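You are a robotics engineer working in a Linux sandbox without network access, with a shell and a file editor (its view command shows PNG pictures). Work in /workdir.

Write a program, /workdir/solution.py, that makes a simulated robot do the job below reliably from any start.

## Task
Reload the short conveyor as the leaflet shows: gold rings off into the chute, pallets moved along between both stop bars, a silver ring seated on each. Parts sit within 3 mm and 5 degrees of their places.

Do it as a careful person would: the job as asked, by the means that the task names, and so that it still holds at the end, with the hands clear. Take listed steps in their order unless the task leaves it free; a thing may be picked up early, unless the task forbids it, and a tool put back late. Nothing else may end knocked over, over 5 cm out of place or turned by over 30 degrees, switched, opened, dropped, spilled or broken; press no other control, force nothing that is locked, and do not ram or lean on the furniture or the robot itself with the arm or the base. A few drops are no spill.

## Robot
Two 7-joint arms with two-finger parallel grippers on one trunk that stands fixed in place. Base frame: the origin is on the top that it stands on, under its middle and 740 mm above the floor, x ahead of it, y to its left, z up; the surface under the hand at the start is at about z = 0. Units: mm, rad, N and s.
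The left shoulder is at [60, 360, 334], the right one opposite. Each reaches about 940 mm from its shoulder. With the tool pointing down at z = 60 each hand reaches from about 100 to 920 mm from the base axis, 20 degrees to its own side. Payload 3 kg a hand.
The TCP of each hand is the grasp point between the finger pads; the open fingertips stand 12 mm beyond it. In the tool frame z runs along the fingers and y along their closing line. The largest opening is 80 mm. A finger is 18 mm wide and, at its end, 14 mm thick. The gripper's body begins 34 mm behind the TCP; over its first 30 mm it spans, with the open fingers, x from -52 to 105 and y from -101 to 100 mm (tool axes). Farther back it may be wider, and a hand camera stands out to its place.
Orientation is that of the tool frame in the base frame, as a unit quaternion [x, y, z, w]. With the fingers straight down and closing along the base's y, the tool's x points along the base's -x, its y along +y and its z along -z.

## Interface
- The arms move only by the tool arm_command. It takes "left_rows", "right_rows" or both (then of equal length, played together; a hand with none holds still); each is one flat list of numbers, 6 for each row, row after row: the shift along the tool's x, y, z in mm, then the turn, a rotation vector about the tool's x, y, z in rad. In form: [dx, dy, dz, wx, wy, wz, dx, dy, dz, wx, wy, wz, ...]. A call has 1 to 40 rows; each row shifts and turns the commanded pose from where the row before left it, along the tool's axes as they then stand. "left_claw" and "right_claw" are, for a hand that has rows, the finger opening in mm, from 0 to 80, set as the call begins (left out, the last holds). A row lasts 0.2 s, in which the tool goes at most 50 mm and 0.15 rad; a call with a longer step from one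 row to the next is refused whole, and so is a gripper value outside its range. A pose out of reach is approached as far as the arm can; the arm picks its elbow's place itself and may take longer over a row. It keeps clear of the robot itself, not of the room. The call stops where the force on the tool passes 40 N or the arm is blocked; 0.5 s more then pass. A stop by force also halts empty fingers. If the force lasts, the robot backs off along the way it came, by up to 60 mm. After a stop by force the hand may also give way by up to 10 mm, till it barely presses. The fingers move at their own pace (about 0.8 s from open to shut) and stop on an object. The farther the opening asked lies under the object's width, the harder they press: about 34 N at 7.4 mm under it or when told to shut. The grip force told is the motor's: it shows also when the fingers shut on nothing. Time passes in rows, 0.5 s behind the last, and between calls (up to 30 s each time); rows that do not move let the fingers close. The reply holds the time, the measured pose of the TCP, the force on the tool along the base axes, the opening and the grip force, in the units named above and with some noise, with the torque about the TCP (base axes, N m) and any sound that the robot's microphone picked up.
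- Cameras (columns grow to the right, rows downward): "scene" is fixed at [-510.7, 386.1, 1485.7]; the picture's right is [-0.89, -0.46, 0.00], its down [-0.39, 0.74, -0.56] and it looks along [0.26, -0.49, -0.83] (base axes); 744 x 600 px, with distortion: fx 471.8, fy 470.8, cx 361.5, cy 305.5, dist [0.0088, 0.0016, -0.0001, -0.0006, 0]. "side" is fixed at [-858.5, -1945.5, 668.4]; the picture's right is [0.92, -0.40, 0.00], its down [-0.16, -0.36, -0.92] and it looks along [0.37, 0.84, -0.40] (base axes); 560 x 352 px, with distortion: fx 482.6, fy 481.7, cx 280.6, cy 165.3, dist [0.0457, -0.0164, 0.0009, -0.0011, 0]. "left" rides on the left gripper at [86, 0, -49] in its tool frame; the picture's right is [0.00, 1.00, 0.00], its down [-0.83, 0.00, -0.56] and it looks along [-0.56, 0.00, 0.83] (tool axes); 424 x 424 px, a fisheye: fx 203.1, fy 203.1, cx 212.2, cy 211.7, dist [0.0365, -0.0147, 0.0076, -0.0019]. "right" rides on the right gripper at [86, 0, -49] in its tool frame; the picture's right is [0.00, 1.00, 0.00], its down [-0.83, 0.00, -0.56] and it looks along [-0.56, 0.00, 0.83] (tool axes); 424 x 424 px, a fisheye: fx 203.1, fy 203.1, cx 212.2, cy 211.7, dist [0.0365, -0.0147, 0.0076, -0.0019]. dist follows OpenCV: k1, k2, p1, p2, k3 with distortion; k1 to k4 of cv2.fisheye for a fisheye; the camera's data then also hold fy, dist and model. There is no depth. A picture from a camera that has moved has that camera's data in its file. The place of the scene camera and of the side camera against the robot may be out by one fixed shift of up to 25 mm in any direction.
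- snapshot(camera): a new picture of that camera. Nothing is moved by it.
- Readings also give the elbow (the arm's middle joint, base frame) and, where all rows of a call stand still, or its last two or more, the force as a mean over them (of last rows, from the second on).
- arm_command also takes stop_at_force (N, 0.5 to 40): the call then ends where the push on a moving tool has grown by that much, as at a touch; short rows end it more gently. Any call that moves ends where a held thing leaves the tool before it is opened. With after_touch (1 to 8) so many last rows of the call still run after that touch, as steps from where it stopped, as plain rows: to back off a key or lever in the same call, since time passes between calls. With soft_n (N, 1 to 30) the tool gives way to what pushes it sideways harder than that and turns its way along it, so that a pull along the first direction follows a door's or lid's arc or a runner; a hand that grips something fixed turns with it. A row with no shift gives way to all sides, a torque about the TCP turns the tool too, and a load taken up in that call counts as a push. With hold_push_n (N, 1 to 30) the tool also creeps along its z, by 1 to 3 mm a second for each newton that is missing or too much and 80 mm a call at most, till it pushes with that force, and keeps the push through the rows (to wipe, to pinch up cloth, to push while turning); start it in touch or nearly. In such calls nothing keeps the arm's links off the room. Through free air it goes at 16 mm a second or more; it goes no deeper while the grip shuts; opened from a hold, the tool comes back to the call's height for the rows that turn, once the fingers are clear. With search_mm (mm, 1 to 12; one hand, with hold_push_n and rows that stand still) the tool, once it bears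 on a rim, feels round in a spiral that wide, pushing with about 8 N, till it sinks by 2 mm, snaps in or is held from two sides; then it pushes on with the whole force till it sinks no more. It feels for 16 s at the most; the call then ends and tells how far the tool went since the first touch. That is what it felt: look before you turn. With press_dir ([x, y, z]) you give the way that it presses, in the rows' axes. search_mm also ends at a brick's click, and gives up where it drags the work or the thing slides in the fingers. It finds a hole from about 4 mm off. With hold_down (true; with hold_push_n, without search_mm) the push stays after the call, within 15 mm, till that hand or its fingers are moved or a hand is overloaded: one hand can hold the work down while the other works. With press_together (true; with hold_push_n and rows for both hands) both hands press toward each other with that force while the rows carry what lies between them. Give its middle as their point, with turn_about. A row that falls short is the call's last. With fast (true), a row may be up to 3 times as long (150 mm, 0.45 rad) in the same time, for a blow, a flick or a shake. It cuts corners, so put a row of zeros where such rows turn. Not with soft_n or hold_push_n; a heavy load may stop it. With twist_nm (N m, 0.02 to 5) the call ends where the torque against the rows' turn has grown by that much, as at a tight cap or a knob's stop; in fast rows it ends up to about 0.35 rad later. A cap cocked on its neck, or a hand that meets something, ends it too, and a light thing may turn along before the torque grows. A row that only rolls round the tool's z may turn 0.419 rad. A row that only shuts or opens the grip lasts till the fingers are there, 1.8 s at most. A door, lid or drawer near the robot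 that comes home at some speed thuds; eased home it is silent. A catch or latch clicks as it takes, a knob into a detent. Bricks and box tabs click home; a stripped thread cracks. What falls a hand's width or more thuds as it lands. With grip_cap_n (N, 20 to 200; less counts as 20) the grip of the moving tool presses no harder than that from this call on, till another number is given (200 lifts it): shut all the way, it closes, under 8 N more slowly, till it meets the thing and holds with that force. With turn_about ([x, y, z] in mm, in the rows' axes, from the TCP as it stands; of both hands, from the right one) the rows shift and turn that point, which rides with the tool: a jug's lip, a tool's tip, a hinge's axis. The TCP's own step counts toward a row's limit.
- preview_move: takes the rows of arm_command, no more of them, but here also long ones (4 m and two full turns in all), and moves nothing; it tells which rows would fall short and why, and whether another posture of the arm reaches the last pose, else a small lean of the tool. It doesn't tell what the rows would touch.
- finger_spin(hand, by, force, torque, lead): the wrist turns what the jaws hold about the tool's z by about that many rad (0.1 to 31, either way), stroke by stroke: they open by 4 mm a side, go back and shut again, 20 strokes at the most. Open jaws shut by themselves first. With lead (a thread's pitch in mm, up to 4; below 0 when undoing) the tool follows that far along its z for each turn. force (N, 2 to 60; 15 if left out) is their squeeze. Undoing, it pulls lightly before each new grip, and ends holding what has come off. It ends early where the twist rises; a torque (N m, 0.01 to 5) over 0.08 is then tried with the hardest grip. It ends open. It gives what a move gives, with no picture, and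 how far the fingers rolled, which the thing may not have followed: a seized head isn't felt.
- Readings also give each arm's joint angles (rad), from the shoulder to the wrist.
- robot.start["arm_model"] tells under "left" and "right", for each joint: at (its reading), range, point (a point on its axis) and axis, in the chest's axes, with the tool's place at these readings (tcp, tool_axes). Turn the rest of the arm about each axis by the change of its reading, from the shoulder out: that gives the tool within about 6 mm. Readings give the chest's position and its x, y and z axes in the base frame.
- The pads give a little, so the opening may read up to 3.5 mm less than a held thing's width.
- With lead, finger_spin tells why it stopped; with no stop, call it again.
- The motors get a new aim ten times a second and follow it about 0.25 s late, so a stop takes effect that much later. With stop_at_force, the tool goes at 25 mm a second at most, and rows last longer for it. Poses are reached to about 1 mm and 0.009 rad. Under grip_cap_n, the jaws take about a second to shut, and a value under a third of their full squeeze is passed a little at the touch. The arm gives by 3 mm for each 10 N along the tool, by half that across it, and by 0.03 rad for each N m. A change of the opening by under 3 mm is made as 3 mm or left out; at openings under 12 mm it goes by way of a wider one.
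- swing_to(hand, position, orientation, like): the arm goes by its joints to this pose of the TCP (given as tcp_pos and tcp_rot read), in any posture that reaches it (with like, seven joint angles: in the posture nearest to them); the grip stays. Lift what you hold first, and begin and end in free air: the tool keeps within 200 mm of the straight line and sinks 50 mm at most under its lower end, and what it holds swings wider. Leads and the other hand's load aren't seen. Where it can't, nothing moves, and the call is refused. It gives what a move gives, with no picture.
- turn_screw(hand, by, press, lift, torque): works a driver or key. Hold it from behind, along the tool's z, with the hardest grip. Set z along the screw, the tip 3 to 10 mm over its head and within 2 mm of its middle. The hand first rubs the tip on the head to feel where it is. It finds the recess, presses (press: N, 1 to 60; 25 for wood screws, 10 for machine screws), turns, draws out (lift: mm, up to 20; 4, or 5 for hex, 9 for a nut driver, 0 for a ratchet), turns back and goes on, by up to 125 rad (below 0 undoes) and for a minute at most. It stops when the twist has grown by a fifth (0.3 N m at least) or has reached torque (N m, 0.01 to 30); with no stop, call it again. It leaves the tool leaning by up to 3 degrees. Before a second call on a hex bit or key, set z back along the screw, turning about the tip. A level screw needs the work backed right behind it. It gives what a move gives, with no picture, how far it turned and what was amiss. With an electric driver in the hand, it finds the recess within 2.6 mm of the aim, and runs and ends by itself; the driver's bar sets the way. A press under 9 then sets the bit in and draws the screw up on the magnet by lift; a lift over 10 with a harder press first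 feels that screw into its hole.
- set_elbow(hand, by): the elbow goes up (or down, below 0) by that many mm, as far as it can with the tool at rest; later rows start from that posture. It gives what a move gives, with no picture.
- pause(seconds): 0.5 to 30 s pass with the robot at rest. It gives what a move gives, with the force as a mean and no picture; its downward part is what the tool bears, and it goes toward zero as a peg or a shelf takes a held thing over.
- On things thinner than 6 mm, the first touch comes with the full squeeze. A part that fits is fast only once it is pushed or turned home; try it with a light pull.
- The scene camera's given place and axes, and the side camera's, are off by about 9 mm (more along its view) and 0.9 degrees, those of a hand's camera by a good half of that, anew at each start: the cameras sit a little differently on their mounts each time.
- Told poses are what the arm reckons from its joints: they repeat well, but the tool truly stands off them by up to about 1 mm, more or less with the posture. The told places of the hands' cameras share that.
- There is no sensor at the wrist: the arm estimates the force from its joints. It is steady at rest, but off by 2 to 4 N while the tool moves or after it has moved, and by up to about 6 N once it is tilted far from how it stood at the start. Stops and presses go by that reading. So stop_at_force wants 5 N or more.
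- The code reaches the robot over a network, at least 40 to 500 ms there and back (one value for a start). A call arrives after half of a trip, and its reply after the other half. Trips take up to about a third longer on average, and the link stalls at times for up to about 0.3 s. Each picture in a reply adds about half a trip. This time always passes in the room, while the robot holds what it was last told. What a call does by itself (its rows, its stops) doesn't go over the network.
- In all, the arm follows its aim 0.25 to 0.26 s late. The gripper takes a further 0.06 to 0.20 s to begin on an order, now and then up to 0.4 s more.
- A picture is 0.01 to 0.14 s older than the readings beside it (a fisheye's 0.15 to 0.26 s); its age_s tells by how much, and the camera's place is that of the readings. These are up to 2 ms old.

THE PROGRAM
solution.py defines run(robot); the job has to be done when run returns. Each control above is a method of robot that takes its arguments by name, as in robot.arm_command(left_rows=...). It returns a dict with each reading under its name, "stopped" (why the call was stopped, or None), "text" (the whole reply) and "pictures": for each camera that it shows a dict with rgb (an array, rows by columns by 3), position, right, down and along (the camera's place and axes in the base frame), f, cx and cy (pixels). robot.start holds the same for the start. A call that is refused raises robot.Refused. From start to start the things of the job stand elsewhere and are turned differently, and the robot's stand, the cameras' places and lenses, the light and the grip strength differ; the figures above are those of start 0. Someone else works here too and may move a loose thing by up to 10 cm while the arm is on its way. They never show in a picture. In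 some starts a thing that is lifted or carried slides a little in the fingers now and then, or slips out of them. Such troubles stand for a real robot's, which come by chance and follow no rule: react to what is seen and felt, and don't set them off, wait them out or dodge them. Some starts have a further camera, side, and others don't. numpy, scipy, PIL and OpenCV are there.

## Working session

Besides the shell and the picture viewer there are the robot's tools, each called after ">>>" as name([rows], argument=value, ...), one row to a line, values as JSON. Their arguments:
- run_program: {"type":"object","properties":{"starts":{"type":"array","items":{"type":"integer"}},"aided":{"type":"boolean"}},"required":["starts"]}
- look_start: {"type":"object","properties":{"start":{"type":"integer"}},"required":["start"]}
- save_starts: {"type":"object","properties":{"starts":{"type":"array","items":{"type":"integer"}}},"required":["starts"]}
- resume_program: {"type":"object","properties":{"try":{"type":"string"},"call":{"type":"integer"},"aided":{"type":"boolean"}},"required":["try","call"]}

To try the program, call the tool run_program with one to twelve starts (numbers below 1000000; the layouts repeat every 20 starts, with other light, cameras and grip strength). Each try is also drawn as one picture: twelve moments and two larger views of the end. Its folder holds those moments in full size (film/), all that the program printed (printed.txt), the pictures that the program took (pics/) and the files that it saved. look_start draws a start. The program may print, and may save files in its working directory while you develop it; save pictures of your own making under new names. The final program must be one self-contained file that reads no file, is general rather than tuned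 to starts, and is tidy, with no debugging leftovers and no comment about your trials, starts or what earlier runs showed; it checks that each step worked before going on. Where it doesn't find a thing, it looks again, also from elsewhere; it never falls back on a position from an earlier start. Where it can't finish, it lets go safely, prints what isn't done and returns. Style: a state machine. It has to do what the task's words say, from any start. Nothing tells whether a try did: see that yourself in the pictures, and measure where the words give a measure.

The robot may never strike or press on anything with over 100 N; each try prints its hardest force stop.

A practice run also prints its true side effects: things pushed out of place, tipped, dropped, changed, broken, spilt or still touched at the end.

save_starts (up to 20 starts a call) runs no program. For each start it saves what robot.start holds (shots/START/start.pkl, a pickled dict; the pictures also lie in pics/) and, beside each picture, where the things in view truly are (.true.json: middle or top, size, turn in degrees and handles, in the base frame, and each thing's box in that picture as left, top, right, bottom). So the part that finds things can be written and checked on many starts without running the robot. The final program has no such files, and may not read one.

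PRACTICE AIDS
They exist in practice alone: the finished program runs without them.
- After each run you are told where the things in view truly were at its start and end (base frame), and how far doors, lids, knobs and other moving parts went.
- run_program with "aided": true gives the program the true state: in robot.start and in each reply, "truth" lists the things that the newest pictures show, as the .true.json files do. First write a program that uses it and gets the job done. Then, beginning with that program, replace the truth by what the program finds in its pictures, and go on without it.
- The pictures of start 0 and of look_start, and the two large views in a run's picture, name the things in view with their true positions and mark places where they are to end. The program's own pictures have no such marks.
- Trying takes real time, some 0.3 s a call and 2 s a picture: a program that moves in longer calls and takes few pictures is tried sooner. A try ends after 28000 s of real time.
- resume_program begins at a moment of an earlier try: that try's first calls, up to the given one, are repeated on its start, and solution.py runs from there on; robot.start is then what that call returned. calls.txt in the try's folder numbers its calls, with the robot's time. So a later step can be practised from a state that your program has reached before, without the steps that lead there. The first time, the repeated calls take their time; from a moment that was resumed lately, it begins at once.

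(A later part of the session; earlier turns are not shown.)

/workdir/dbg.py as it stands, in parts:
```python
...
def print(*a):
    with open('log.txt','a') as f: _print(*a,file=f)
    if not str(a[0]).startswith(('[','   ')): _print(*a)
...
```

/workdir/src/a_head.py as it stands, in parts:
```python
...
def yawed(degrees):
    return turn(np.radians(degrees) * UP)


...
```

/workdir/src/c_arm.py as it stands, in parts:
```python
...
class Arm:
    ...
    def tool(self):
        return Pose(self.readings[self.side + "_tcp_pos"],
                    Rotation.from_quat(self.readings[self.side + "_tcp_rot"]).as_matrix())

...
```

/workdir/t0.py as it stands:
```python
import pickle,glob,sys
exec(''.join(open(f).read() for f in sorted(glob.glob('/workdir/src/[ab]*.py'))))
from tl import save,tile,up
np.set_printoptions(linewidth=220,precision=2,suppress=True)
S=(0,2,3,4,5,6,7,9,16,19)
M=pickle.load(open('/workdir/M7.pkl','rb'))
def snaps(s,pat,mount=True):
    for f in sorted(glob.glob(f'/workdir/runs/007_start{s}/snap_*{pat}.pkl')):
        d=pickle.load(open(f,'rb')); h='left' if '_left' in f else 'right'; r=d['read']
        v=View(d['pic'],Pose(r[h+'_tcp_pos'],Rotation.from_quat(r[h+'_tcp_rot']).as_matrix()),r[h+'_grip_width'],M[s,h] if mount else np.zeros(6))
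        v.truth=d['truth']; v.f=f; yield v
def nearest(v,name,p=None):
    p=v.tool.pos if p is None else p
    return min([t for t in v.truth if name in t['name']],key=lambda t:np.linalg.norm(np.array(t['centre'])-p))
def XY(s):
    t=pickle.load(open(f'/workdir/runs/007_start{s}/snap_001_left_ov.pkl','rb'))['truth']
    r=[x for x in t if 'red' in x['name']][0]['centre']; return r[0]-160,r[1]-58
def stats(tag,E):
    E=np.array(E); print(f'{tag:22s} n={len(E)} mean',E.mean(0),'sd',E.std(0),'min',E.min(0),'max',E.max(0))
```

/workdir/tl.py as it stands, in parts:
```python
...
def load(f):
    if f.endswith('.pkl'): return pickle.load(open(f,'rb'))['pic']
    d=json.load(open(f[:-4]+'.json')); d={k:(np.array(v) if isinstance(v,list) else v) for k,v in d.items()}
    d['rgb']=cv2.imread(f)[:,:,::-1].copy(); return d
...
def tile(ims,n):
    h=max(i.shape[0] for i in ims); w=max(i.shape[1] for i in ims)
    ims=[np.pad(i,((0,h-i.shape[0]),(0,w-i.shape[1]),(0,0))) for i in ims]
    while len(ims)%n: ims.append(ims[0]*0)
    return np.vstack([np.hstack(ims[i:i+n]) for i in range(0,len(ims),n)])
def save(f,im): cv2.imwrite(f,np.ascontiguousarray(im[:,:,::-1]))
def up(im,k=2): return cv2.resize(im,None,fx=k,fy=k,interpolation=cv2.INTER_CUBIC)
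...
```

```bash
cd /workdir && grep -n "" runs/010_start0/log.txt | sed -n '52,140p' | cut -d: -f2- | cut -c1-170
```

```text
[365] check 5 -> FIND L54 miss [-0.8  4.4  0. ] tilt 0.0 ERR [ 0.7 -0.8 -0.2] tt 0
[373] find 5 -> GRASP L55 pallet [  -0.8 -280.2   74. ] tilt 0 yaw 0 ERR [ 0.7 -0.8 -0.2] tt 0
[375] grasp 5 -> SLIDE L56 pallet [  -0.8 -280.2   73.3] tilt 0 yaw 0 ERR [ 0.7 -0.8 -1. ] tt 0 tcp-top [ 0.4  0.1 30.5] w 21.6
[387] slide 5 -> CHECK L56 
[390] check 5 -> CHECK L57 miss [ 0.  -0.1  0. ] tilt 0.0 ERR [ 0.5 -0.4 -0.2] tt 0
[393] check 6 -> FIND L58 miss [-0.8  4.4  0. ] tilt 0.0 ERR [ 0.7 -0.6 -0.2] tt 0
[396] find 6 -> GRASP L59 pallet [  -0.9 -176.2   74. ] tilt 0 yaw 0 ERR [ 0.6 -0.8 -0.2] tt 0
[399] grasp 6 -> SLIDE L60 pallet [  -0.9 -176.2   73.2] tilt 0 yaw -0 ERR [ 0.6 -0.8 -1. ] tt 0 tcp-top [-0.3 -0.3 29.6] w 21.9
[411] slide 6 -> CHECK L60 
[416] check 6 -> CHECK L61 miss [-0.2 -0.8  0. ] tilt 0.0 ERR [ 0.2 -0.7 -0.2] tt 0
[419] check 7 -> FIND L62 miss [-0.2  4.1  0. ] tilt 0.0 ERR [ 0.2 -0.6 -0.2] tt 0
[422] find 7 -> GRASP L63 pallet [ -0.4 -71.9  74. ] tilt 0 yaw -0 ERR [ 0.  -0.4 -0.2] tt 0
[425] grasp 7 -> SLIDE L64 pallet [ -0.3 -71.9  73.3] tilt 0 yaw -0 ERR [ 0.1 -0.5 -0.9] tt 0 tcp-top [-0.2 -0.3 29.7] w 21.9
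[434] slide 7 -> CHECK L64 
[438] check 7 -> CHECK L65 miss [-0.2 -0.5  0. ] tilt 0.0 ERR [ 0.3 -0.2 -0.2] tt 0
[441] check 8 -> FIND L66 
[444] find 8 -> GRASP L68 yellow [160.8   2.   43.2] tilt 3 yaw -0 ERR [ 0.3 -0.5  0.9] tt 0
[453] grasp 8 -> CARRY L69 yellow [160.5   1.9  43.9] tilt 3 yaw -0 ERR [-0.1 -0.6  1.7] tt 0 tcp-top [ 0.3 -0.1  1.1] w 15.6
      held moved [-0.1 -0.7 -6.5] tilt 0.4 over goal [70.  -0.1 65.1] ERR [-1.6 -0.6 -1.1] tt 3 w 15.4
[463] carry 8 -> SEAT L70 
      held moved [-0.1  0.1  0. ] tilt 0.4 over goal [-0.3  0.3 34.6] ERR [-0.9 -0.2 -0.6] tt 3 w 15.4
      feel 8 left [0.4 0.3 1.4] F [-1.7, 2.9, 3.8] 
[472] seat 8 -> CHECK L71 
[482] check 8 -> CHECK L72 miss [ 0.7  0.3 -1. ] tilt 0.1 ERR [ 0.1 -0.3 -1.2] tt 0
[484] check 9 -> FIND L73 
[488] find 9 -> GRASP L75 silver [ 163.6 -288.8   26.3] tilt 0 yaw -0 ERR [ 0.1 -0.3  0. ] tt 0
[496] grasp 9 -> CARRY L76 silver [ 163.3 -288.8   23.5] tilt 0 yaw 0 ERR [-0.2 -0.3 -2.7] tt 0 tcp-top [-0.1 -0.1  0.9] w 56.8
      held moved [-0.9 -0.4  1.7] tilt 0.0 over goal [69.3 -0.4 34.9] ERR [-2.4 -0.3 -0.3] tt 0 w 56.8
[508] carry 9 EXC Slipped  tool [ 308.9 -224.7  141.5] w 0.0 look 77
silver ring onto pallet 1: the part slipped out
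[516] recover 9 -> CHECK L77 
[518] check 9 -> FIND L78 
[520] find 9 -> GRASP L81 silver [ 167.7 -198.9   26.9] tilt 0 yaw -0 ERR [-0.8 -0.4  0.6] tt 0
[531] grasp 9 -> CARRY L82 silver [ 167.5 -198.9   24.6] tilt 0 yaw 0 ERR [-1.  -0.5 -1.6] tt 0 tcp-top [0.4 1.  1.4] w 56.8
      held moved [-1.   0.2  0.8] tilt 0.0 over goal [69.4  0.7 34.5] ERR [-2.4 -0.2 -0.8] tt 0 w 56.8
[544] carry 9 -> SEAT L83 
      held moved [-0.3  0.   0.5] tilt 0.0 over goal [-0.4 -0.  34.1] ERR [-2.5 -0.6 -0.1] tt 0 w 56.8
      feel 8 left [-0.5  0.7  1.8] F [-0.8, 1.1, -3.1] stop
[553] seat 9 -> CHECK L84 
[562] check 9 -> CHECK L85 miss [-0.8  0.1 -0.4] tilt 0.0 ERR [-0.6 -1.1 -0.6] tt 0
[564] check 10 -> FIND L86 
[568] find 10 -> GRASP L88 silver [ 140.  -297.6   29.1] tilt 13 yaw -0 ERR [ 1.5 -0.1 -1.2] tt 9
[576] grasp 10 -> CARRY L89 silver [ 139.9 -297.7   28.1] tilt 10 yaw -0 ERR [ 1.4 -0.2 -2.1] tt 9 tcp-top [0.1 0.6 1.3] w 58.2
      held moved [-1.   0.1  1.5] tilt 0.0 over goal [69.2 -0.1 34.7] ERR [-1.5 -0.1 -0.5] tt 2 w 58.0
[592] carry 10 -> SEAT L90 
      held moved [-0.7 -0.3  0.5] tilt 0.0 over goal [-0.3  0.2 34.2] ERR [-2.  -0.9 -0. ] tt 2 w 58.0
      feel 8 left [-0.3  0.1  2.2] F [-0.3, 0.7, -2.7] stop
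[601] seat 10 -> CHECK L91 
[613] check 10 -> CHECK L92 miss [-0.8 -0.3 -0.9] tilt 0.0 ERR [-0.8 -0.8 -1.1] tt 0
[615] check 11 -> FIND L93 
[619] find 11 -> GRASP L96 silver [ 161.7 -384.3   26.1] tilt 0 yaw -0 ERR [-0.8 -0.8 -0.1] tt 0
[631] grasp 11 -> CARRY L97 silver [ 161.6 -384.2   24.1] tilt 0 yaw -0 ERR [-0.9 -0.8 -2.1] tt 0 tcp-top [0.3 0.2 2.3] w 56.8
[643] carry 11 EXC Slipped  tool [ 470.2 -324.9  114.2] w 24.2 look 97
silver ring onto pallet 3: the part slipped out
[646] recover 11 -> CHECK L97 
[648] check 11 -> FIND L98 
[652] find 11 -> GRASP L99 silver [ 163.9 -386.8   26.5] tilt 0 yaw -0 ERR [-0.6 -0.3  0.2] tt 0
[657] grasp 11 -> CARRY L100 silver [ 163.7 -386.8   24.2] tilt 0 yaw -0 ERR [-0.8 -0.3 -2. ] tt 0 tcp-top [ 0.7 -0.8  2.1] w 56.8
      held moved [-0.7 -1.2  1.6] tilt 0.0 over goal [70.2 -1.1 36. ] ERR [-1.4 -0.8 -0.2] tt 0 w 56.8
[669] carry 11 -> SEAT L101 
      held moved [-0.1 -0.  -0.4] tilt 0.0 over goal [-0.1  0.7 33.7] ERR [-1.7 -0.8 -0.5] tt 0 w 56.8
      feel 8 left [0.  0.3 1.5] F [-0.9, 1.2, -3.2] stop
[680] seat 11 -> CHECK L102 
[690] check 11 -> CHECK L103 miss [-0.8 -0.2 -1.2] tilt 0.0 ERR [-0.7 -0.4 -1.4] tt 0
[693] check 0 -> CHECK L104 miss [ 1.7  0.2 -0.7] tilt 0.0 ERR [-0.8  0.1 -0.5] tt 0
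[702] check 1 -> CHECK L105 miss [ 1.2  0.2 -0.6] tilt 0.0 ERR [-0.8 -0.1 -0.4] tt 0
[705] check 2 -> CHECK L106 miss [ 1.5 -0.1 -1. ] tilt 0.0 ERR [-1.1 -0.1 -0.8] tt 0
[708] check 3 -> CHECK L107 miss [ 0.5 -0.2 -0.7] tilt 0.4 ERR [ 0.  -0.8 -1. ] tt 0
[715] check 4 -> CHECK L108 miss [ 1.7 -4.2  0. ] tilt 0.0 ERR [ 0.1 -0.1  0.3] tt 0
[722] check 5 -> CHECK L109 miss [0.7 0.3 0. ] tilt 0.0 ERR [ 0.2  0.1 -0.2] tt 0
[730] check 6 -> CHECK L110 miss [1.5 0.4 0. ] tilt 0.0 ERR [-0.  -0.5 -0.2] tt 0
[733] check 7 -> FIND L111 miss [2.  0.5 0. ] tilt 0.0 ERR [ 0.4 -0.1 -0.2] tt 0
[736] find 7 -> GRASP L112 pallet [  1.8 -75.8  74. ] tilt 0 yaw 0 ERR [ 0.2 -0.3 -0.2] tt 0
pallet 3 into its place: the part cannot be grasped where it lies
[739] grasp 7 -> CHECK L112 pallet [  1.8 -75.8  74. ] tilt 0 yaw 0 ERR [ 0.2 -0.3 -0.2] tt 0 tcp-top [38.3  0.6 61.4] w 79.6
[739] check 7 -> FIND L113 miss [1.8 0.5 0. ] tilt 0.0 ERR [ 0.3 -0.2 -0.2] tt 0
[742] find 7 -> GRASP L114 pallet [  1.9 -75.6  74. ] tilt 0 yaw 0 ERR [ 0.3 -0.2 -0.2] tt 0
pallet 3 into its place: the part cannot be grasped where it lies
[745] grasp 7 -> CHECK L114 pallet [  1.9 -75.6  74. ] tilt 0 yaw 0 ERR [ 0.3 -0.2 -0.2] tt 0 tcp-top [38.  -0.5 60.9] w 79.6
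[745] check 7 -> FIND L115 miss [1.9 0.5 0. ] tilt 0.0 ERR [ 0.4 -0.2 -0.2] tt 0
[748] find 7 -> GRASP L116 pallet [  1.9 -75.6  74. ] tilt 0 yaw 0 ERR [ 0.3 -0.2 -0.2] tt 0
pallet 3 into its place: the part cannot be grasped where it lies
[751] grasp 7 -> CHECK L116 pallet [  1.9 -75.6  74. ] tilt 0 yaw 0 ERR [ 0.3 -0.2 -0.2] tt 0 tcp-top [38.6 -0.  61.3] w 79.6
[751] check 7 -> FIND L117 miss [1.9 0.6 0. ] tilt 0.0 ERR [ 0.4 -0.1 -0.2] tt 0
[754] find 7 -> GRASP L118 pallet [  1.7 -75.7  74. ] tilt 0 yaw 0 ERR [ 0.1 -0.3 -0.2] tt 0
pallet 3 into its place: the part cannot be grasped where it lies
[756] grasp 7 -> CHECK L118 pallet [  1.7 -75.7  74. ] tilt 0 yaw 0 ERR [ 0.1 -0.3 -0.2] tt 0 tcp-top [38.4 -0.6 61.2] w 79.6
[756] check 7 -> FIND L119 miss [1.7 0.3 0. ] tilt 0.0 ERR [ 0.1 -0.3 -0.2] tt 0
[759] find 7 -> GRASP L120 pallet [  1.8 -75.6  74. ] tilt 0 yaw 0 ERR [ 0.3 -0.2 -0.2] tt 0
```

```bash
cd /workdir && sed -n '4,70p' runs/010_start9/log.txt | cut -c1-170
```

```text
[66] check 0 -> FIND L16 
[68] find 0 -> GRASP L18 gold [ -0.6 334.5 109. ] tilt 0 yaw -0 ERR [ 0.6  0.5 -0.3] tt 0
[75] grasp 0 -> CARRY L19 gold [ -0.9 334.6 107.7] tilt 0 yaw -0 ERR [ 0.2  0.6 -1.5] tt 0 tcp-top [ 0.3 -0.3  1. ] w 56.6
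[82] carry 0 -> SEAT L19 
      held moved [0.  1.9 2.3] tilt 0.0 over goal [-0.1  1.8 35.7] ERR [0.5 2.3 0.5] tt 0 w 56.6
[87] seat 0 -> CHECK L20 
[94] check 0 -> CHECK L21 miss [ 1.3  0.9 -0.3] tilt 0.0 ERR [ 0.5  1.1 -0.6] tt 0
[97] check 1 -> FIND L22 
[99] find 1 -> GRASP L24 gold [ -0.7 224.6 108.1] tilt 0 yaw 0 ERR [ 0.4  0.6 -1.1] tt 0
[106] grasp 1 -> CARRY L25 gold [ -0.8 224.6 108.2] tilt 0 yaw -0 ERR [ 0.2  0.6 -1. ] tt 0 tcp-top [ 0.1 -0.2  1.2] w 56.6
[116] carry 1 -> SEAT L25 
      held moved [0.1 2.5 2. ] tilt 0.0 over goal [-0.2  2.4 35.9] ERR [0.3 3.2 0.6] tt 0 w 56.6
[121] seat 1 -> CHECK L26 
[130] check 1 -> FIND L27 miss [ 1.7 -0.1 -0.9] tilt 0.0 ERR [ 0.5  1.  -1.2] tt 0
[133] find 1 -> GRASP L28 gold [124.2 275.2  70.2] tilt 0 yaw -0 ERR [ 0.3  1.2 -2. ] tt 0
[137] grasp 1 -> CARRY L29 gold [124.  274.7  69.9] tilt 6 yaw 60 ERR [ 0.1  0.6 -2.4] tt 0 tcp-top [ 0.1 -0.2  6. ] w 57.0
[147] carry 1 -> SEAT L29 
      held moved [0.7 0.4 1.3] tilt 0.0 over goal [ 0.4  0.4 35.1] ERR [ 0.9  0.1 -1.1] tt 6 w 57.0
[155] seat 1 -> CHECK L30 
[162] check 1 -> FIND L31 miss [-1.9  0.1 -0.9] tilt 0.0 ERR [ 0.7  0.6 -1.2] tt 0
[165] find 1 -> GRASP L32 gold [124.4 278.5  69.8] tilt 0 yaw -0 ERR [ 0.5  0.4 -2.4] tt 0
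[169] grasp 1 -> CARRY L33 gold [124.1 278.4  70.9] tilt 0 yaw 60 ERR [ 0.2  0.3 -1.3] tt 0 tcp-top [ 0.1 -0.1  6.2] w 57.7
[182] carry 1 -> SEAT L33 
      held moved [-0.2  2.8  2.6] tilt 0.0 over goal [-0.2  3.1 36.2] ERR [0.4 2.8 0.9] tt 0 w 57.7
[189] seat 1 -> CHECK L34 
[199] check 1 -> FIND L35 miss [ 1.8  1.2 -0.9] tilt 0.0 ERR [ 0.8  0.9 -1.1] tt 0
[201] find 1 -> GRASP L36 gold [125.4 275.2  71. ] tilt 0 yaw -0 ERR [ 0.5  1.2 -1.2] tt 0
[206] grasp 1 -> CARRY L37 gold [125.2 275.   70.5] tilt 0 yaw 60 ERR [ 0.4  1.  -1.7] tt 0 tcp-top [0.  0.  4.9] w 57.7
[218] carry 1 -> SEAT L37 
      held moved [-0.2  2.9  2.9] tilt 0.0 over goal [-0.1  2.9 37. ] ERR [0.4 2.7 0.8] tt 0 w 57.7
[225] seat 1 -> CHECK L38 
[233] check 1 -> FIND L39 miss [ 1.8  1.2 -1.2] tilt 0.0 ERR [ 0.8  0.9 -1.5] tt 0
[235] find 1 -> GRASP L40 gold [125.6 275.   70.6] tilt 0 yaw -0 ERR [ 0.7  1.  -1.6] tt 0
[240] grasp 1 -> CARRY L41 gold [125.5 274.9  70.9] tilt 0 yaw 60 ERR [ 0.6  0.8 -1.3] tt 0 tcp-top [-0.5 -0.3  4.6] w 57.7
[252] carry 1 -> SEAT L41 
      held moved [0.  2.4 1. ] tilt 0.0 over goal [ 0.3  3.  35.4] ERR [-0.2  2.7  1.2] tt 1 w 57.4
[259] seat 1 -> CHECK L42 
[267] check 1 -> FIND L43 miss [ 2.   1.1 -0.9] tilt 0.0 ERR [ 0.7  0.7 -1.1] tt 0
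[269] find 1 -> GRASP L44 gold [125.2 274.8  70.5] tilt 0 yaw -0 ERR [ 0.3  0.7 -1.8] tt 0
[274] grasp 1 -> CARRY L45 gold [125.1 274.7  71. ] tilt 0 yaw 60 ERR [ 0.2  0.6 -1.2] tt 0 tcp-top [-0.1  0.2  4.5] w 56.6
[287] carry 1 -> SEAT L45 
      held moved [0.3 2.4 2.2] tilt 0.0 over goal [-0.2  3.1 35.9] ERR [0.3 2.8 1.6] tt 0 w 56.6
[294] seat 1 -> CHECK L46 
[303] check 1 -> FINISH L47 miss [ 1.8  0.6 -1.1] tilt 0.0 ERR [ 1.1  0.9 -1.3] tt 0
[305] finish 1 -> END L47 
Not done: gold ring 2 into the chute; gold ring 3 into the chute; red stop bar into its holes; pallets along the conveyor; pallet 1 into its place; pallet 2 into its plac
```

```bash
cd /workdir && grep -n "" runs/010_start5/log.txt | sed -n '18,50p' | cut -d: -f2- | cut -c1-170; cat > sh.py <<'EOF'
import sys,glob,pickle,numpy as np,cv2
from tl import save,tile,up
run=sys.argv[1]; ims=[]
for n in sys.argv[2:]:
    f=glob.glob(f'/workdir/runs/{run}/look_{int(n):03d}_*.pkl')[0]; d=pickle.load(open(f,'rb'))
    im=up(np.ascontiguousarray(d['pic']['rgb'][::-1,::-1]),1.5); cv2.putText(im,f.split('/')[-1],(5,15),0,0.5,(0,255,0),1); ims.append(im)
save('/workdir/v/a.png',tile(ims,min(len(ims),3)))
EOF
python sh.py 010_start5 37 39 40
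```

```text
[156] grasp 0 -> CARRY L27 gold [126.1 335.7  71.1] tilt 0 yaw 60 ERR [ 0.2  0.9 -1. ] tt 0 tcp-top [-0.1 -0.   4. ] w 57.8
[170] carry 0 -> SEAT L27 
      held moved [-0.8  3.   2.5] tilt 0.0 over goal [-0.5  3.1 36.7] ERR [-0.5  2.7  1.6] tt 0 w 57.8
[178] seat 0 -> CHECK L28 
[189] check 0 -> CHECK L29 miss [1.1 1.1 0. ] tilt 0.0 ERR [ 0.   0.5 -0.1] tt 0
[192] check 1 -> FIND L30 
[195] find 1 -> GRASP L32 gold [  0.  224.2 109.9] tilt 0 yaw 0 ERR [0.1 0.4 0.9] tt 0
[203] grasp 1 -> CARRY L33 gold [ -0.3 224.3 108.4] tilt 0 yaw 0 ERR [-0.2  0.5 -0.6] tt 0 tcp-top [0.  0.  2.1] w 56.5
[217] carry 1 -> SEAT L33 
      held moved [0.1 2.  1.6] tilt 0.0 over goal [ 0.1  2.1 35.5] ERR [0.1 2.  1.4] tt 0 w 56.5
[223] seat 1 -> CHECK L34 
[234] check 1 -> CHECK L35 miss [ 1.1  0.7 -0.5] tilt 0.0 ERR [-0.3  0.9 -0.6] tt 0
[237] check 2 -> FIND L36 
[239] find 2 -> GRASP L38 gold [  0.1 114.4 110.1] tilt 0 yaw -0 ERR [0.2 0.6 1. ] tt 0
[248] grasp 2 -> CARRY L39 gold [ -0.3 114.6 108.3] tilt 0 yaw -0 ERR [-0.1  0.8 -0.7] tt 0 tcp-top [-0.1  0.1  1.2] w 56.5
[259] carry 2 -> SEAT L39 
      held moved [0.3 1.8 1.6] tilt 0.1 over goal [ 0.3  1.2 35.6] ERR [0.3 2.4 0.4] tt 0 w 56.5
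[264] seat 2 -> CHECK L40 
[276] check 2 -> CHECK L41 miss [ 0.8 -0.2 -0.2] tilt 0.0 ERR [-0.2  0.4 -0.3] tt 0
[279] check 3 -> FIND L42 
[285] find 3 -> GRASP L44 red [160.6  57.8  42.1] tilt 1 yaw -0 ERR [-0.3  0.3 -0.1] tt 0
[294] grasp 3 -> CARRY L45 red [160.4  57.8  42. ] tilt 1 yaw -0 ERR [-0.5  0.3 -0.2] tt 0 tcp-top [ 0.4  0.1 -3. ] w 15.8
[308] carry 3 EXC Slipped  tool [417.9  68.5 128.1] w 0.0 look 45
red stop bar into its holes: the part slipped out
[311] recover 3 -> CHECK L45 
[314] check 3 -> FIND L46 
[318] find 3 -> GRASP L48 red [161.   31.5  33.9] tilt 1 yaw -5 ERR [ -0.9  -6.  -10.3] tt 90
red stop bar into its holes: the part cannot be grasped where it lies
[326] grasp 3 -> CHECK L48 red [161.   31.5  33.9] tilt 1 yaw -5 ERR [ -0.9  -6.  -10.3] tt 90 tcp-top [ 36.9  -1.  101.5] w 79.7
[326] check 3 -> FIND L49 
[331] find 3 -> GRASP L50 red [161.   31.5  33.8] tilt 1 yaw -5 ERR [ -0.9  -6.  -10.4] tt 90
red stop bar into its holes: the part cannot be grasped where it lies
[336] grasp 3 -> CHECK L50 red [161.   31.5  33.8] tilt 1 yaw -5 ERR [ -0.9  -6.  -10.4] tt 90 tcp-top [38.8 -0.2 98.9] w 79.7
```

View /workdir/v/a.png

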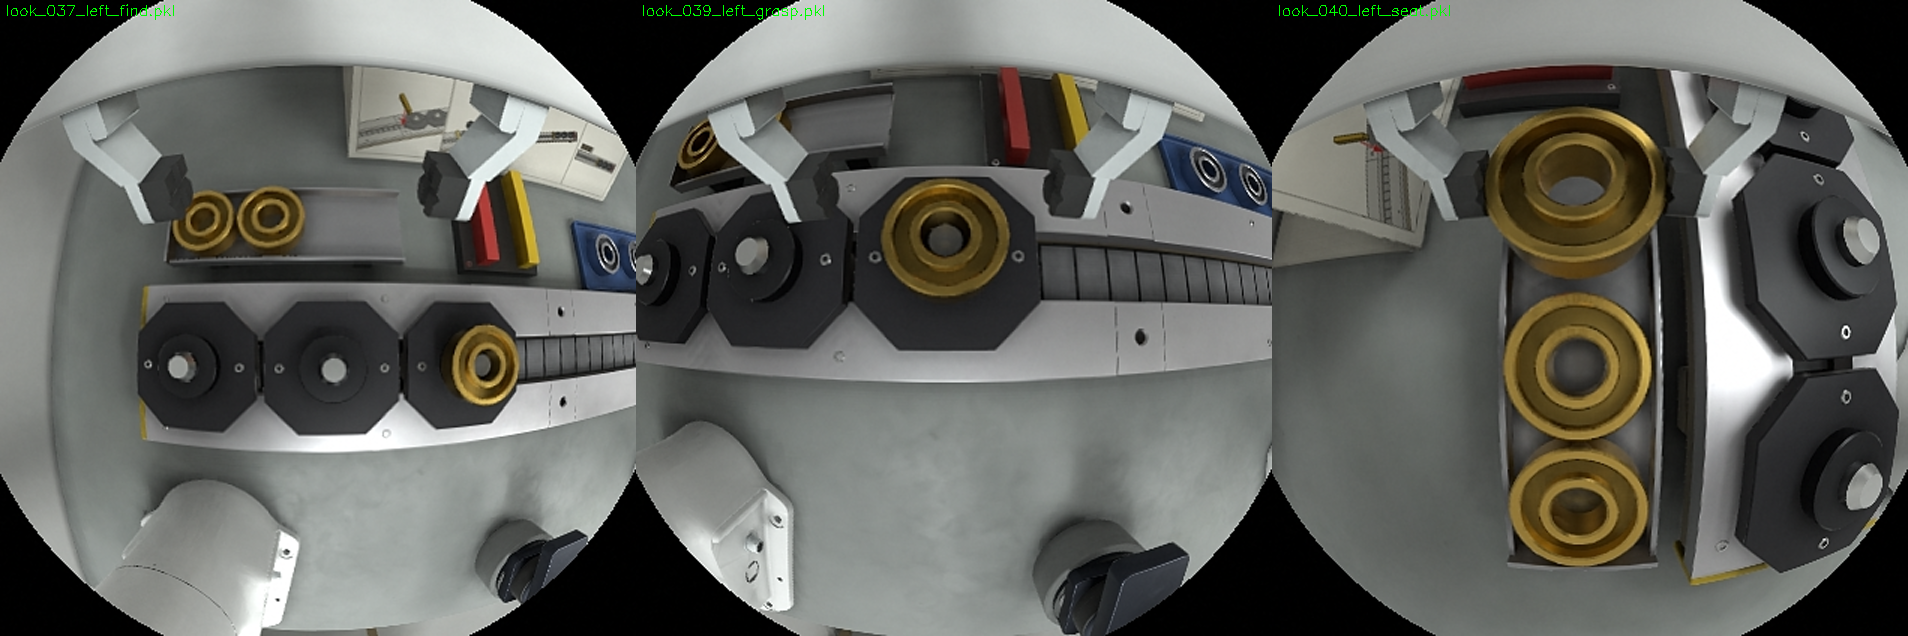

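```bash
cd /workdir && python sh.py 010_start5 44 47 48; python - <<'EOF'
import pickle,glob
d=pickle.load(open(glob.glob('/workdir/runs/010_start5/look_048*')[0],'rb'))
for t in d['truth']:
    if 'bar' in t['name']: print(t)
EOF
```

```text
{'name': 'red stop bar', 'centre': [419.0, 48.0, 26.0], 'size': [16.0, 116.0, 36.0], 'yaw': 106.0, 'tilt': 90, 'foot_top_z': [18.0, 34.0]}
{'name': 'yellow stop bar', 'centre': [418.0, 12.0, 24.0], 'size': [16.0, 116.0, 36.0], 'yaw': -91.0, 'tilt': 0, 'foot_top_z': [6.0, 42.0]}
```

View /workdir/v/a.png

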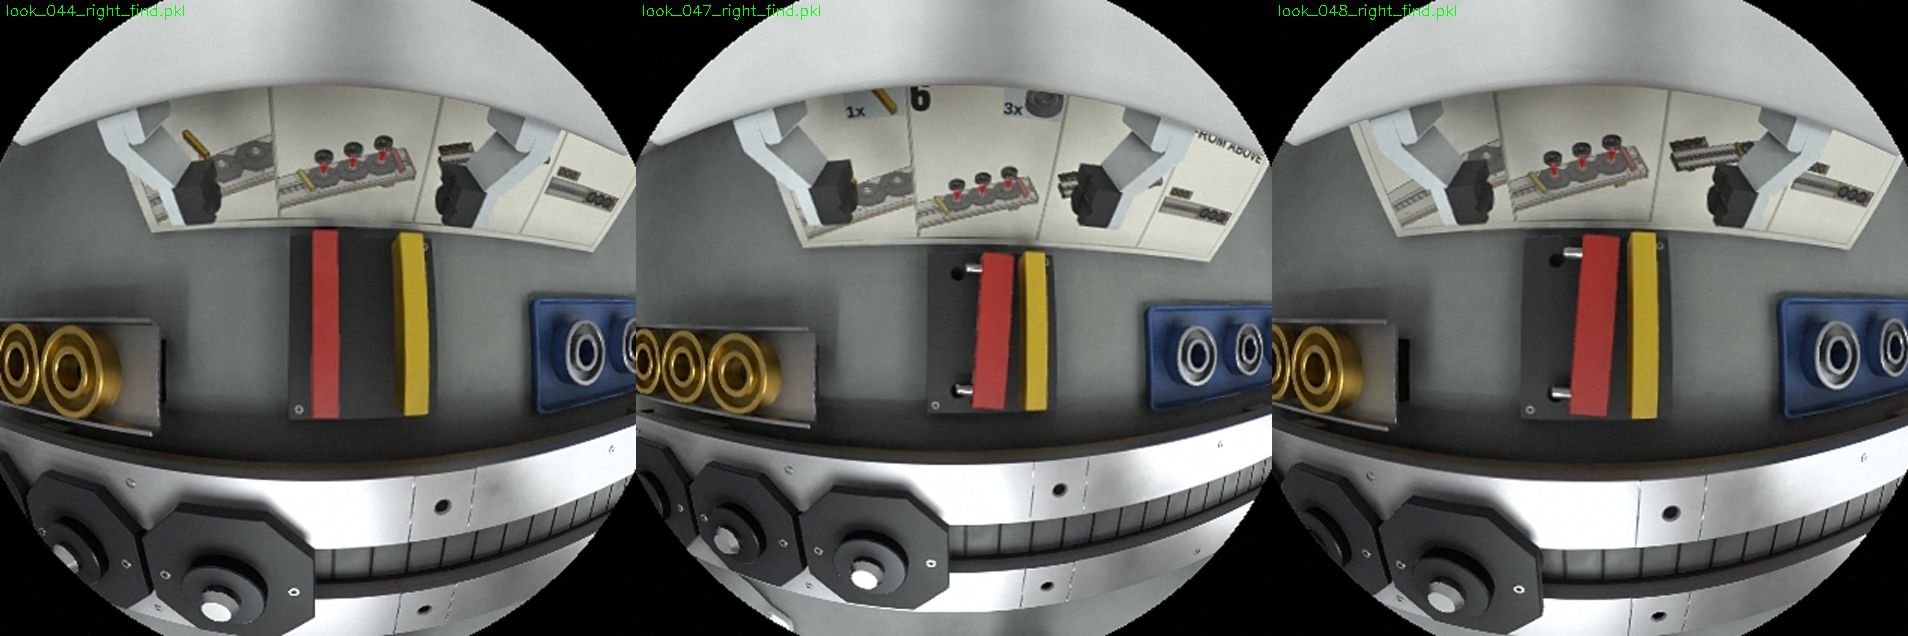

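```bash
cd /workdir && cat > t10.py <<'EOF'
from t0 import *
# true in-hand position of held parts
for s in S:
    out=[]
    for pat in ('left_held','right_held'):
        for v in snaps(s,pat):
            T=[t for t in v.truth if 'ring' in t['name'] or 'bar' in t['name']]
            t=min(T,key=lambda t:np.linalg.norm(np.array(t['centre'])-v.tool.pos))
            d=np.array(t['centre'])-v.tool.pos
            yaw=np.degrees(np.arctan2(-v.tool.rot[1,0],-v.tool.rot[0,0]))
            d=d@yawed(yaw)
            out.append(f"{t['name'][0]}({d[0]:.0f},{d[1]:.0f},{d[2]:.0f};{t['tilt']})")
    print(s,' '.join(out))
EOF
python t10.py; grep -h "held moved" runs/010_*/log.txt | awk '{gsub(/[\[\]]/," "); if ($5<-3) print}' | cut -c1-150
```

```text
0 g(1,-0,-15;0) g(2,-1,-15;0) g(1,0,-15;0) g(2,-1,-15;0) g(0,-0,-14;0) g(-0,0,-20;0) g(126,116,-42;0) y(160,61,-79;0) r(1,0,-15;0) r(-0,0,-15;0) y(1,-0,-24;0) y(0,-0,-24;0) s(1,0,-13;0) s(1,-0,-16;3) s(0,-0,-12;0) s(0,0,-12;0) s(-0,-0,-12;0) s(-1,-1,-12;0)
2 g(-0,-0,-17;0) g(-0,0,-16;0) g(0,-0,-16;0) g(-0,0,-16;0) g(-0,0,-15;0) g(-0,1,-22;1) g(125,116,-42;0) y(159,62,-79;0) r(2,-1,-45;0) a(9,-135,-116;0) y(1,-0,-24;0) y(0,0,-24;0) s(-0,-0,-13;0) s(-0,-0,-13;0) s(0,-0,-12;0) s(-1,-0,-11;0) s(1,-0,-11;0) s(0,0,-11;0)
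3 g(1,1,-17;0) g(0,-1,-16;0) g(1,0,-16;0) g(-0,0,-16;0) g(-1,0,-15;0) g(-1,-0,-15;0) g(127,117,-42;0) s(113,-64,-88;0) r(0,0,-13;0) r(0,0,-12;0) y(1,-0,-24;0) y(1,0,-24;0) s(0,-0,-12;0) s(1,-0,-12;0) s(-1,-0,-12;0) s(-1,0,-12;0) s(-0,-0,-12;0) s(-0,-0,-11;0)
4 g(0,-0,-16;0) g(-0,1,-16;0) g(-0,-0,-16;0) g(1,0,-15;0) g(-0,0,-14;0) g(-0,-0,-17;0) g(124,116,-43;0) s(127,-104,-90;0) r(0,0,-14;0) r(0,-0,-14;0) y(-1,0,-25;0) y(-0,0,-26;0) s(0,0,-12;0) s(1,0,-12;0) s(-1,-0,-12;0) s(-1,1,-12;0) s(6,12,-130;0) y(-1,65,-62;0)
5 g(1,0,-17;0) g(0,0,-20;1) g(0,-0,-14;0) g(0,0,-15;0) g(1,0,-16;0) g(0,-0,-16;0) g(123,117,-42;0) y(160,62,-80;0) r(-0,0,-15;0) r(0,0,-15;0) y(0,0,-24;0) y(0,0,-23;0) s(1,-0,-13;0) s(0,1,-14;0) s(-1,1,-13;0) s(-1,0,-13;0) s(1,0,-11;0) s(0,0,-12;0)
6 g(0,0,-16;0) g(-0,0,-16;0) g(-1,-1,-16;0) g(-1,-1,-16;0) g(1,1,-15;0) g(1,-0,-15;0) g(126,115,-42;0) s(151,-42,-88;0) r(2,-1,-14;0) r(1,1,-13;0) y(0,-0,-24;0) y(-0,-1,-24;0) s(1,0,-12;0) s(1,-0,-12;0) s(0,-0,-14;0) s(-0,-0,-12;0) s(0,0,-12;0) s(-0,-1,-13;0)
7 g(1,-0,-16;0) g(1,0,-16;0) g(-0,-0,-15;0) g(-0,-0,-16;0) g(2,-1,-14;0) g(2,-0,-16;0) g(125,116,-43;0) y(159,62,-80;0) r(-2,0,-13;0) r(-1,-0,-13;0) y(0,0,-24;0) y(0,1,-24;0) s(-1,-0,-11;0) s(-2,0,-11;0) s(-0,0,-12;0) s(-0,0,-12;0) s(-0,0,-12;0) s(-1,-0,-12;0)
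9 g(0,0,-16;0) g(1,-1,-16;0) g(0,-1,-15;0) g(0,-0,-22;0) g(1,-0,-15;0) g(2,-0,-15;0) g(125,116,-42;0) s(109,-61,-88;0) r(2,-0,-13;0) r(2,-0,-13;0) y(0,-0,-24;1) y(-0,0,-28;0) s(-0,0,-12;0) s(-0,0,-12;0) s(-1,-0,-12;0) s(-1,-0,-12;0) s(-1,-0,-12;0) s(-1,1,-14;0)
16 g(1,-0,-16;0) g(1,-0,-16;0) g(0,0,-15;0) g(1,0,-16;0) g(0,-0,-15;0) g(-0,-1,-16;0) g(125,115,-42;0) y(162,61,-79;0) r(-2,-0,-14;0) r(-3,0,-14;0) y(2,-0,-23;0) y(2,-1,-23;0) s(1,-0,-13;0) s(-0,-1,-13;0) s(-1,-0,-12;0) s(-1,-0,-12;0) s(1,-1,-11;0) s(-0,-0,-11;0)
19 g(0,1,-16;0) g(0,-1,-16;0) g(-0,0,-16;0) g(0,0,-15;0) g(-0,-0,-16;0) g(-1,-0,-15;0) g(125,117,-43;0) y(159,62,-80;0) r(-0,0,-13;0) r(-0,0,-13;0) y(0,-0,-26;0) y(0,-0,-25;0) s(1,0,-11;0) s(1,0,-11;0) s(0,-0,-12;0) s(0,-0,-12;0) s(0,0,-12;0) s(-0,-0,-12;0)
      held moved  -0.8  0.3 -3.2  tilt 12.4 over goal  -1.  -0.2 31.4  ERR  -1.1  1.6 -4.3  tt 0 w 56.6
      held moved  -0.1 -0.  -3.5  tilt 0.0 over goal  -0.1  0.3  2.   ERR  -1.1  2.2  2.3  tt 0 w 56.4
      held moved  -0.1 -0.7 -6.5  tilt 0.4 over goal  70.  -0.1 65.1  ERR  -1.6 -0.6 -1.1  tt 3 w 15.4
      held moved  -0.6  1.4 -3.1  tilt 13.9 over goal  -1.1  0.9 30.7  ERR  -0.9  3.  -4.5  tt 0 w 56.6
```

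```bash
cd /workdir && python - <<'EOF'
import pickle,numpy as np
d=pickle.load(open('shots/0/start.pkl','rb'))
m=d['arm_model']['right']
print(m)
EOF
grep -c . runs/010_start0/calls.txt; grep -i -m3 "preview" runs/010_start0/calls.txt | cut -c1-300
```

```text
{'at': [0.33824, 0.0658, 0.09146, 2.16543, -0.00768, 0.91071, 0.43371], 'range': [[-2.86234, 2.86234], [-1.72788, 1.72788], [-2.86234, 2.86234], [0.10472, 3.03687], [-2.86234, 2.86234], [-0.57596, 3.12414], [-3.64774, 2.07694]], 'point': [[60.0, -360.0, 0.0], [60.0, -360.0, 0.0], [79.6, -353.1, 315.4], [154.4, -318.8, 309.9], [475.8, -170.5, 139.6], [475.8, -170.5, 139.6], [555.6, -133.5, 32.6]], 'axis': [[0.0, 0.0, 1.0], [-0.3319, 0.9433, 0.0], [0.062, 0.0218, 0.9978], [-0.4164, 0.9092, 0.006], [0.7166, 0.3322, -0.6132], [-0.4206, 0.9072, -0.0001], [0.0, 0.0, -1.0]], 'slides': [False, False, False, False, False, False, False], 'tcp': [555.6, -133.5, -67.4], 'tool_axes': [[-1.0, -0.0005, 0.0], [-0.0005, 1.0, 0.0], [0.0, 0.0, -1.0]]}
592
9 13.5 s preview_move
13 17.2 s preview_move
17 21.4 s preview_move
```

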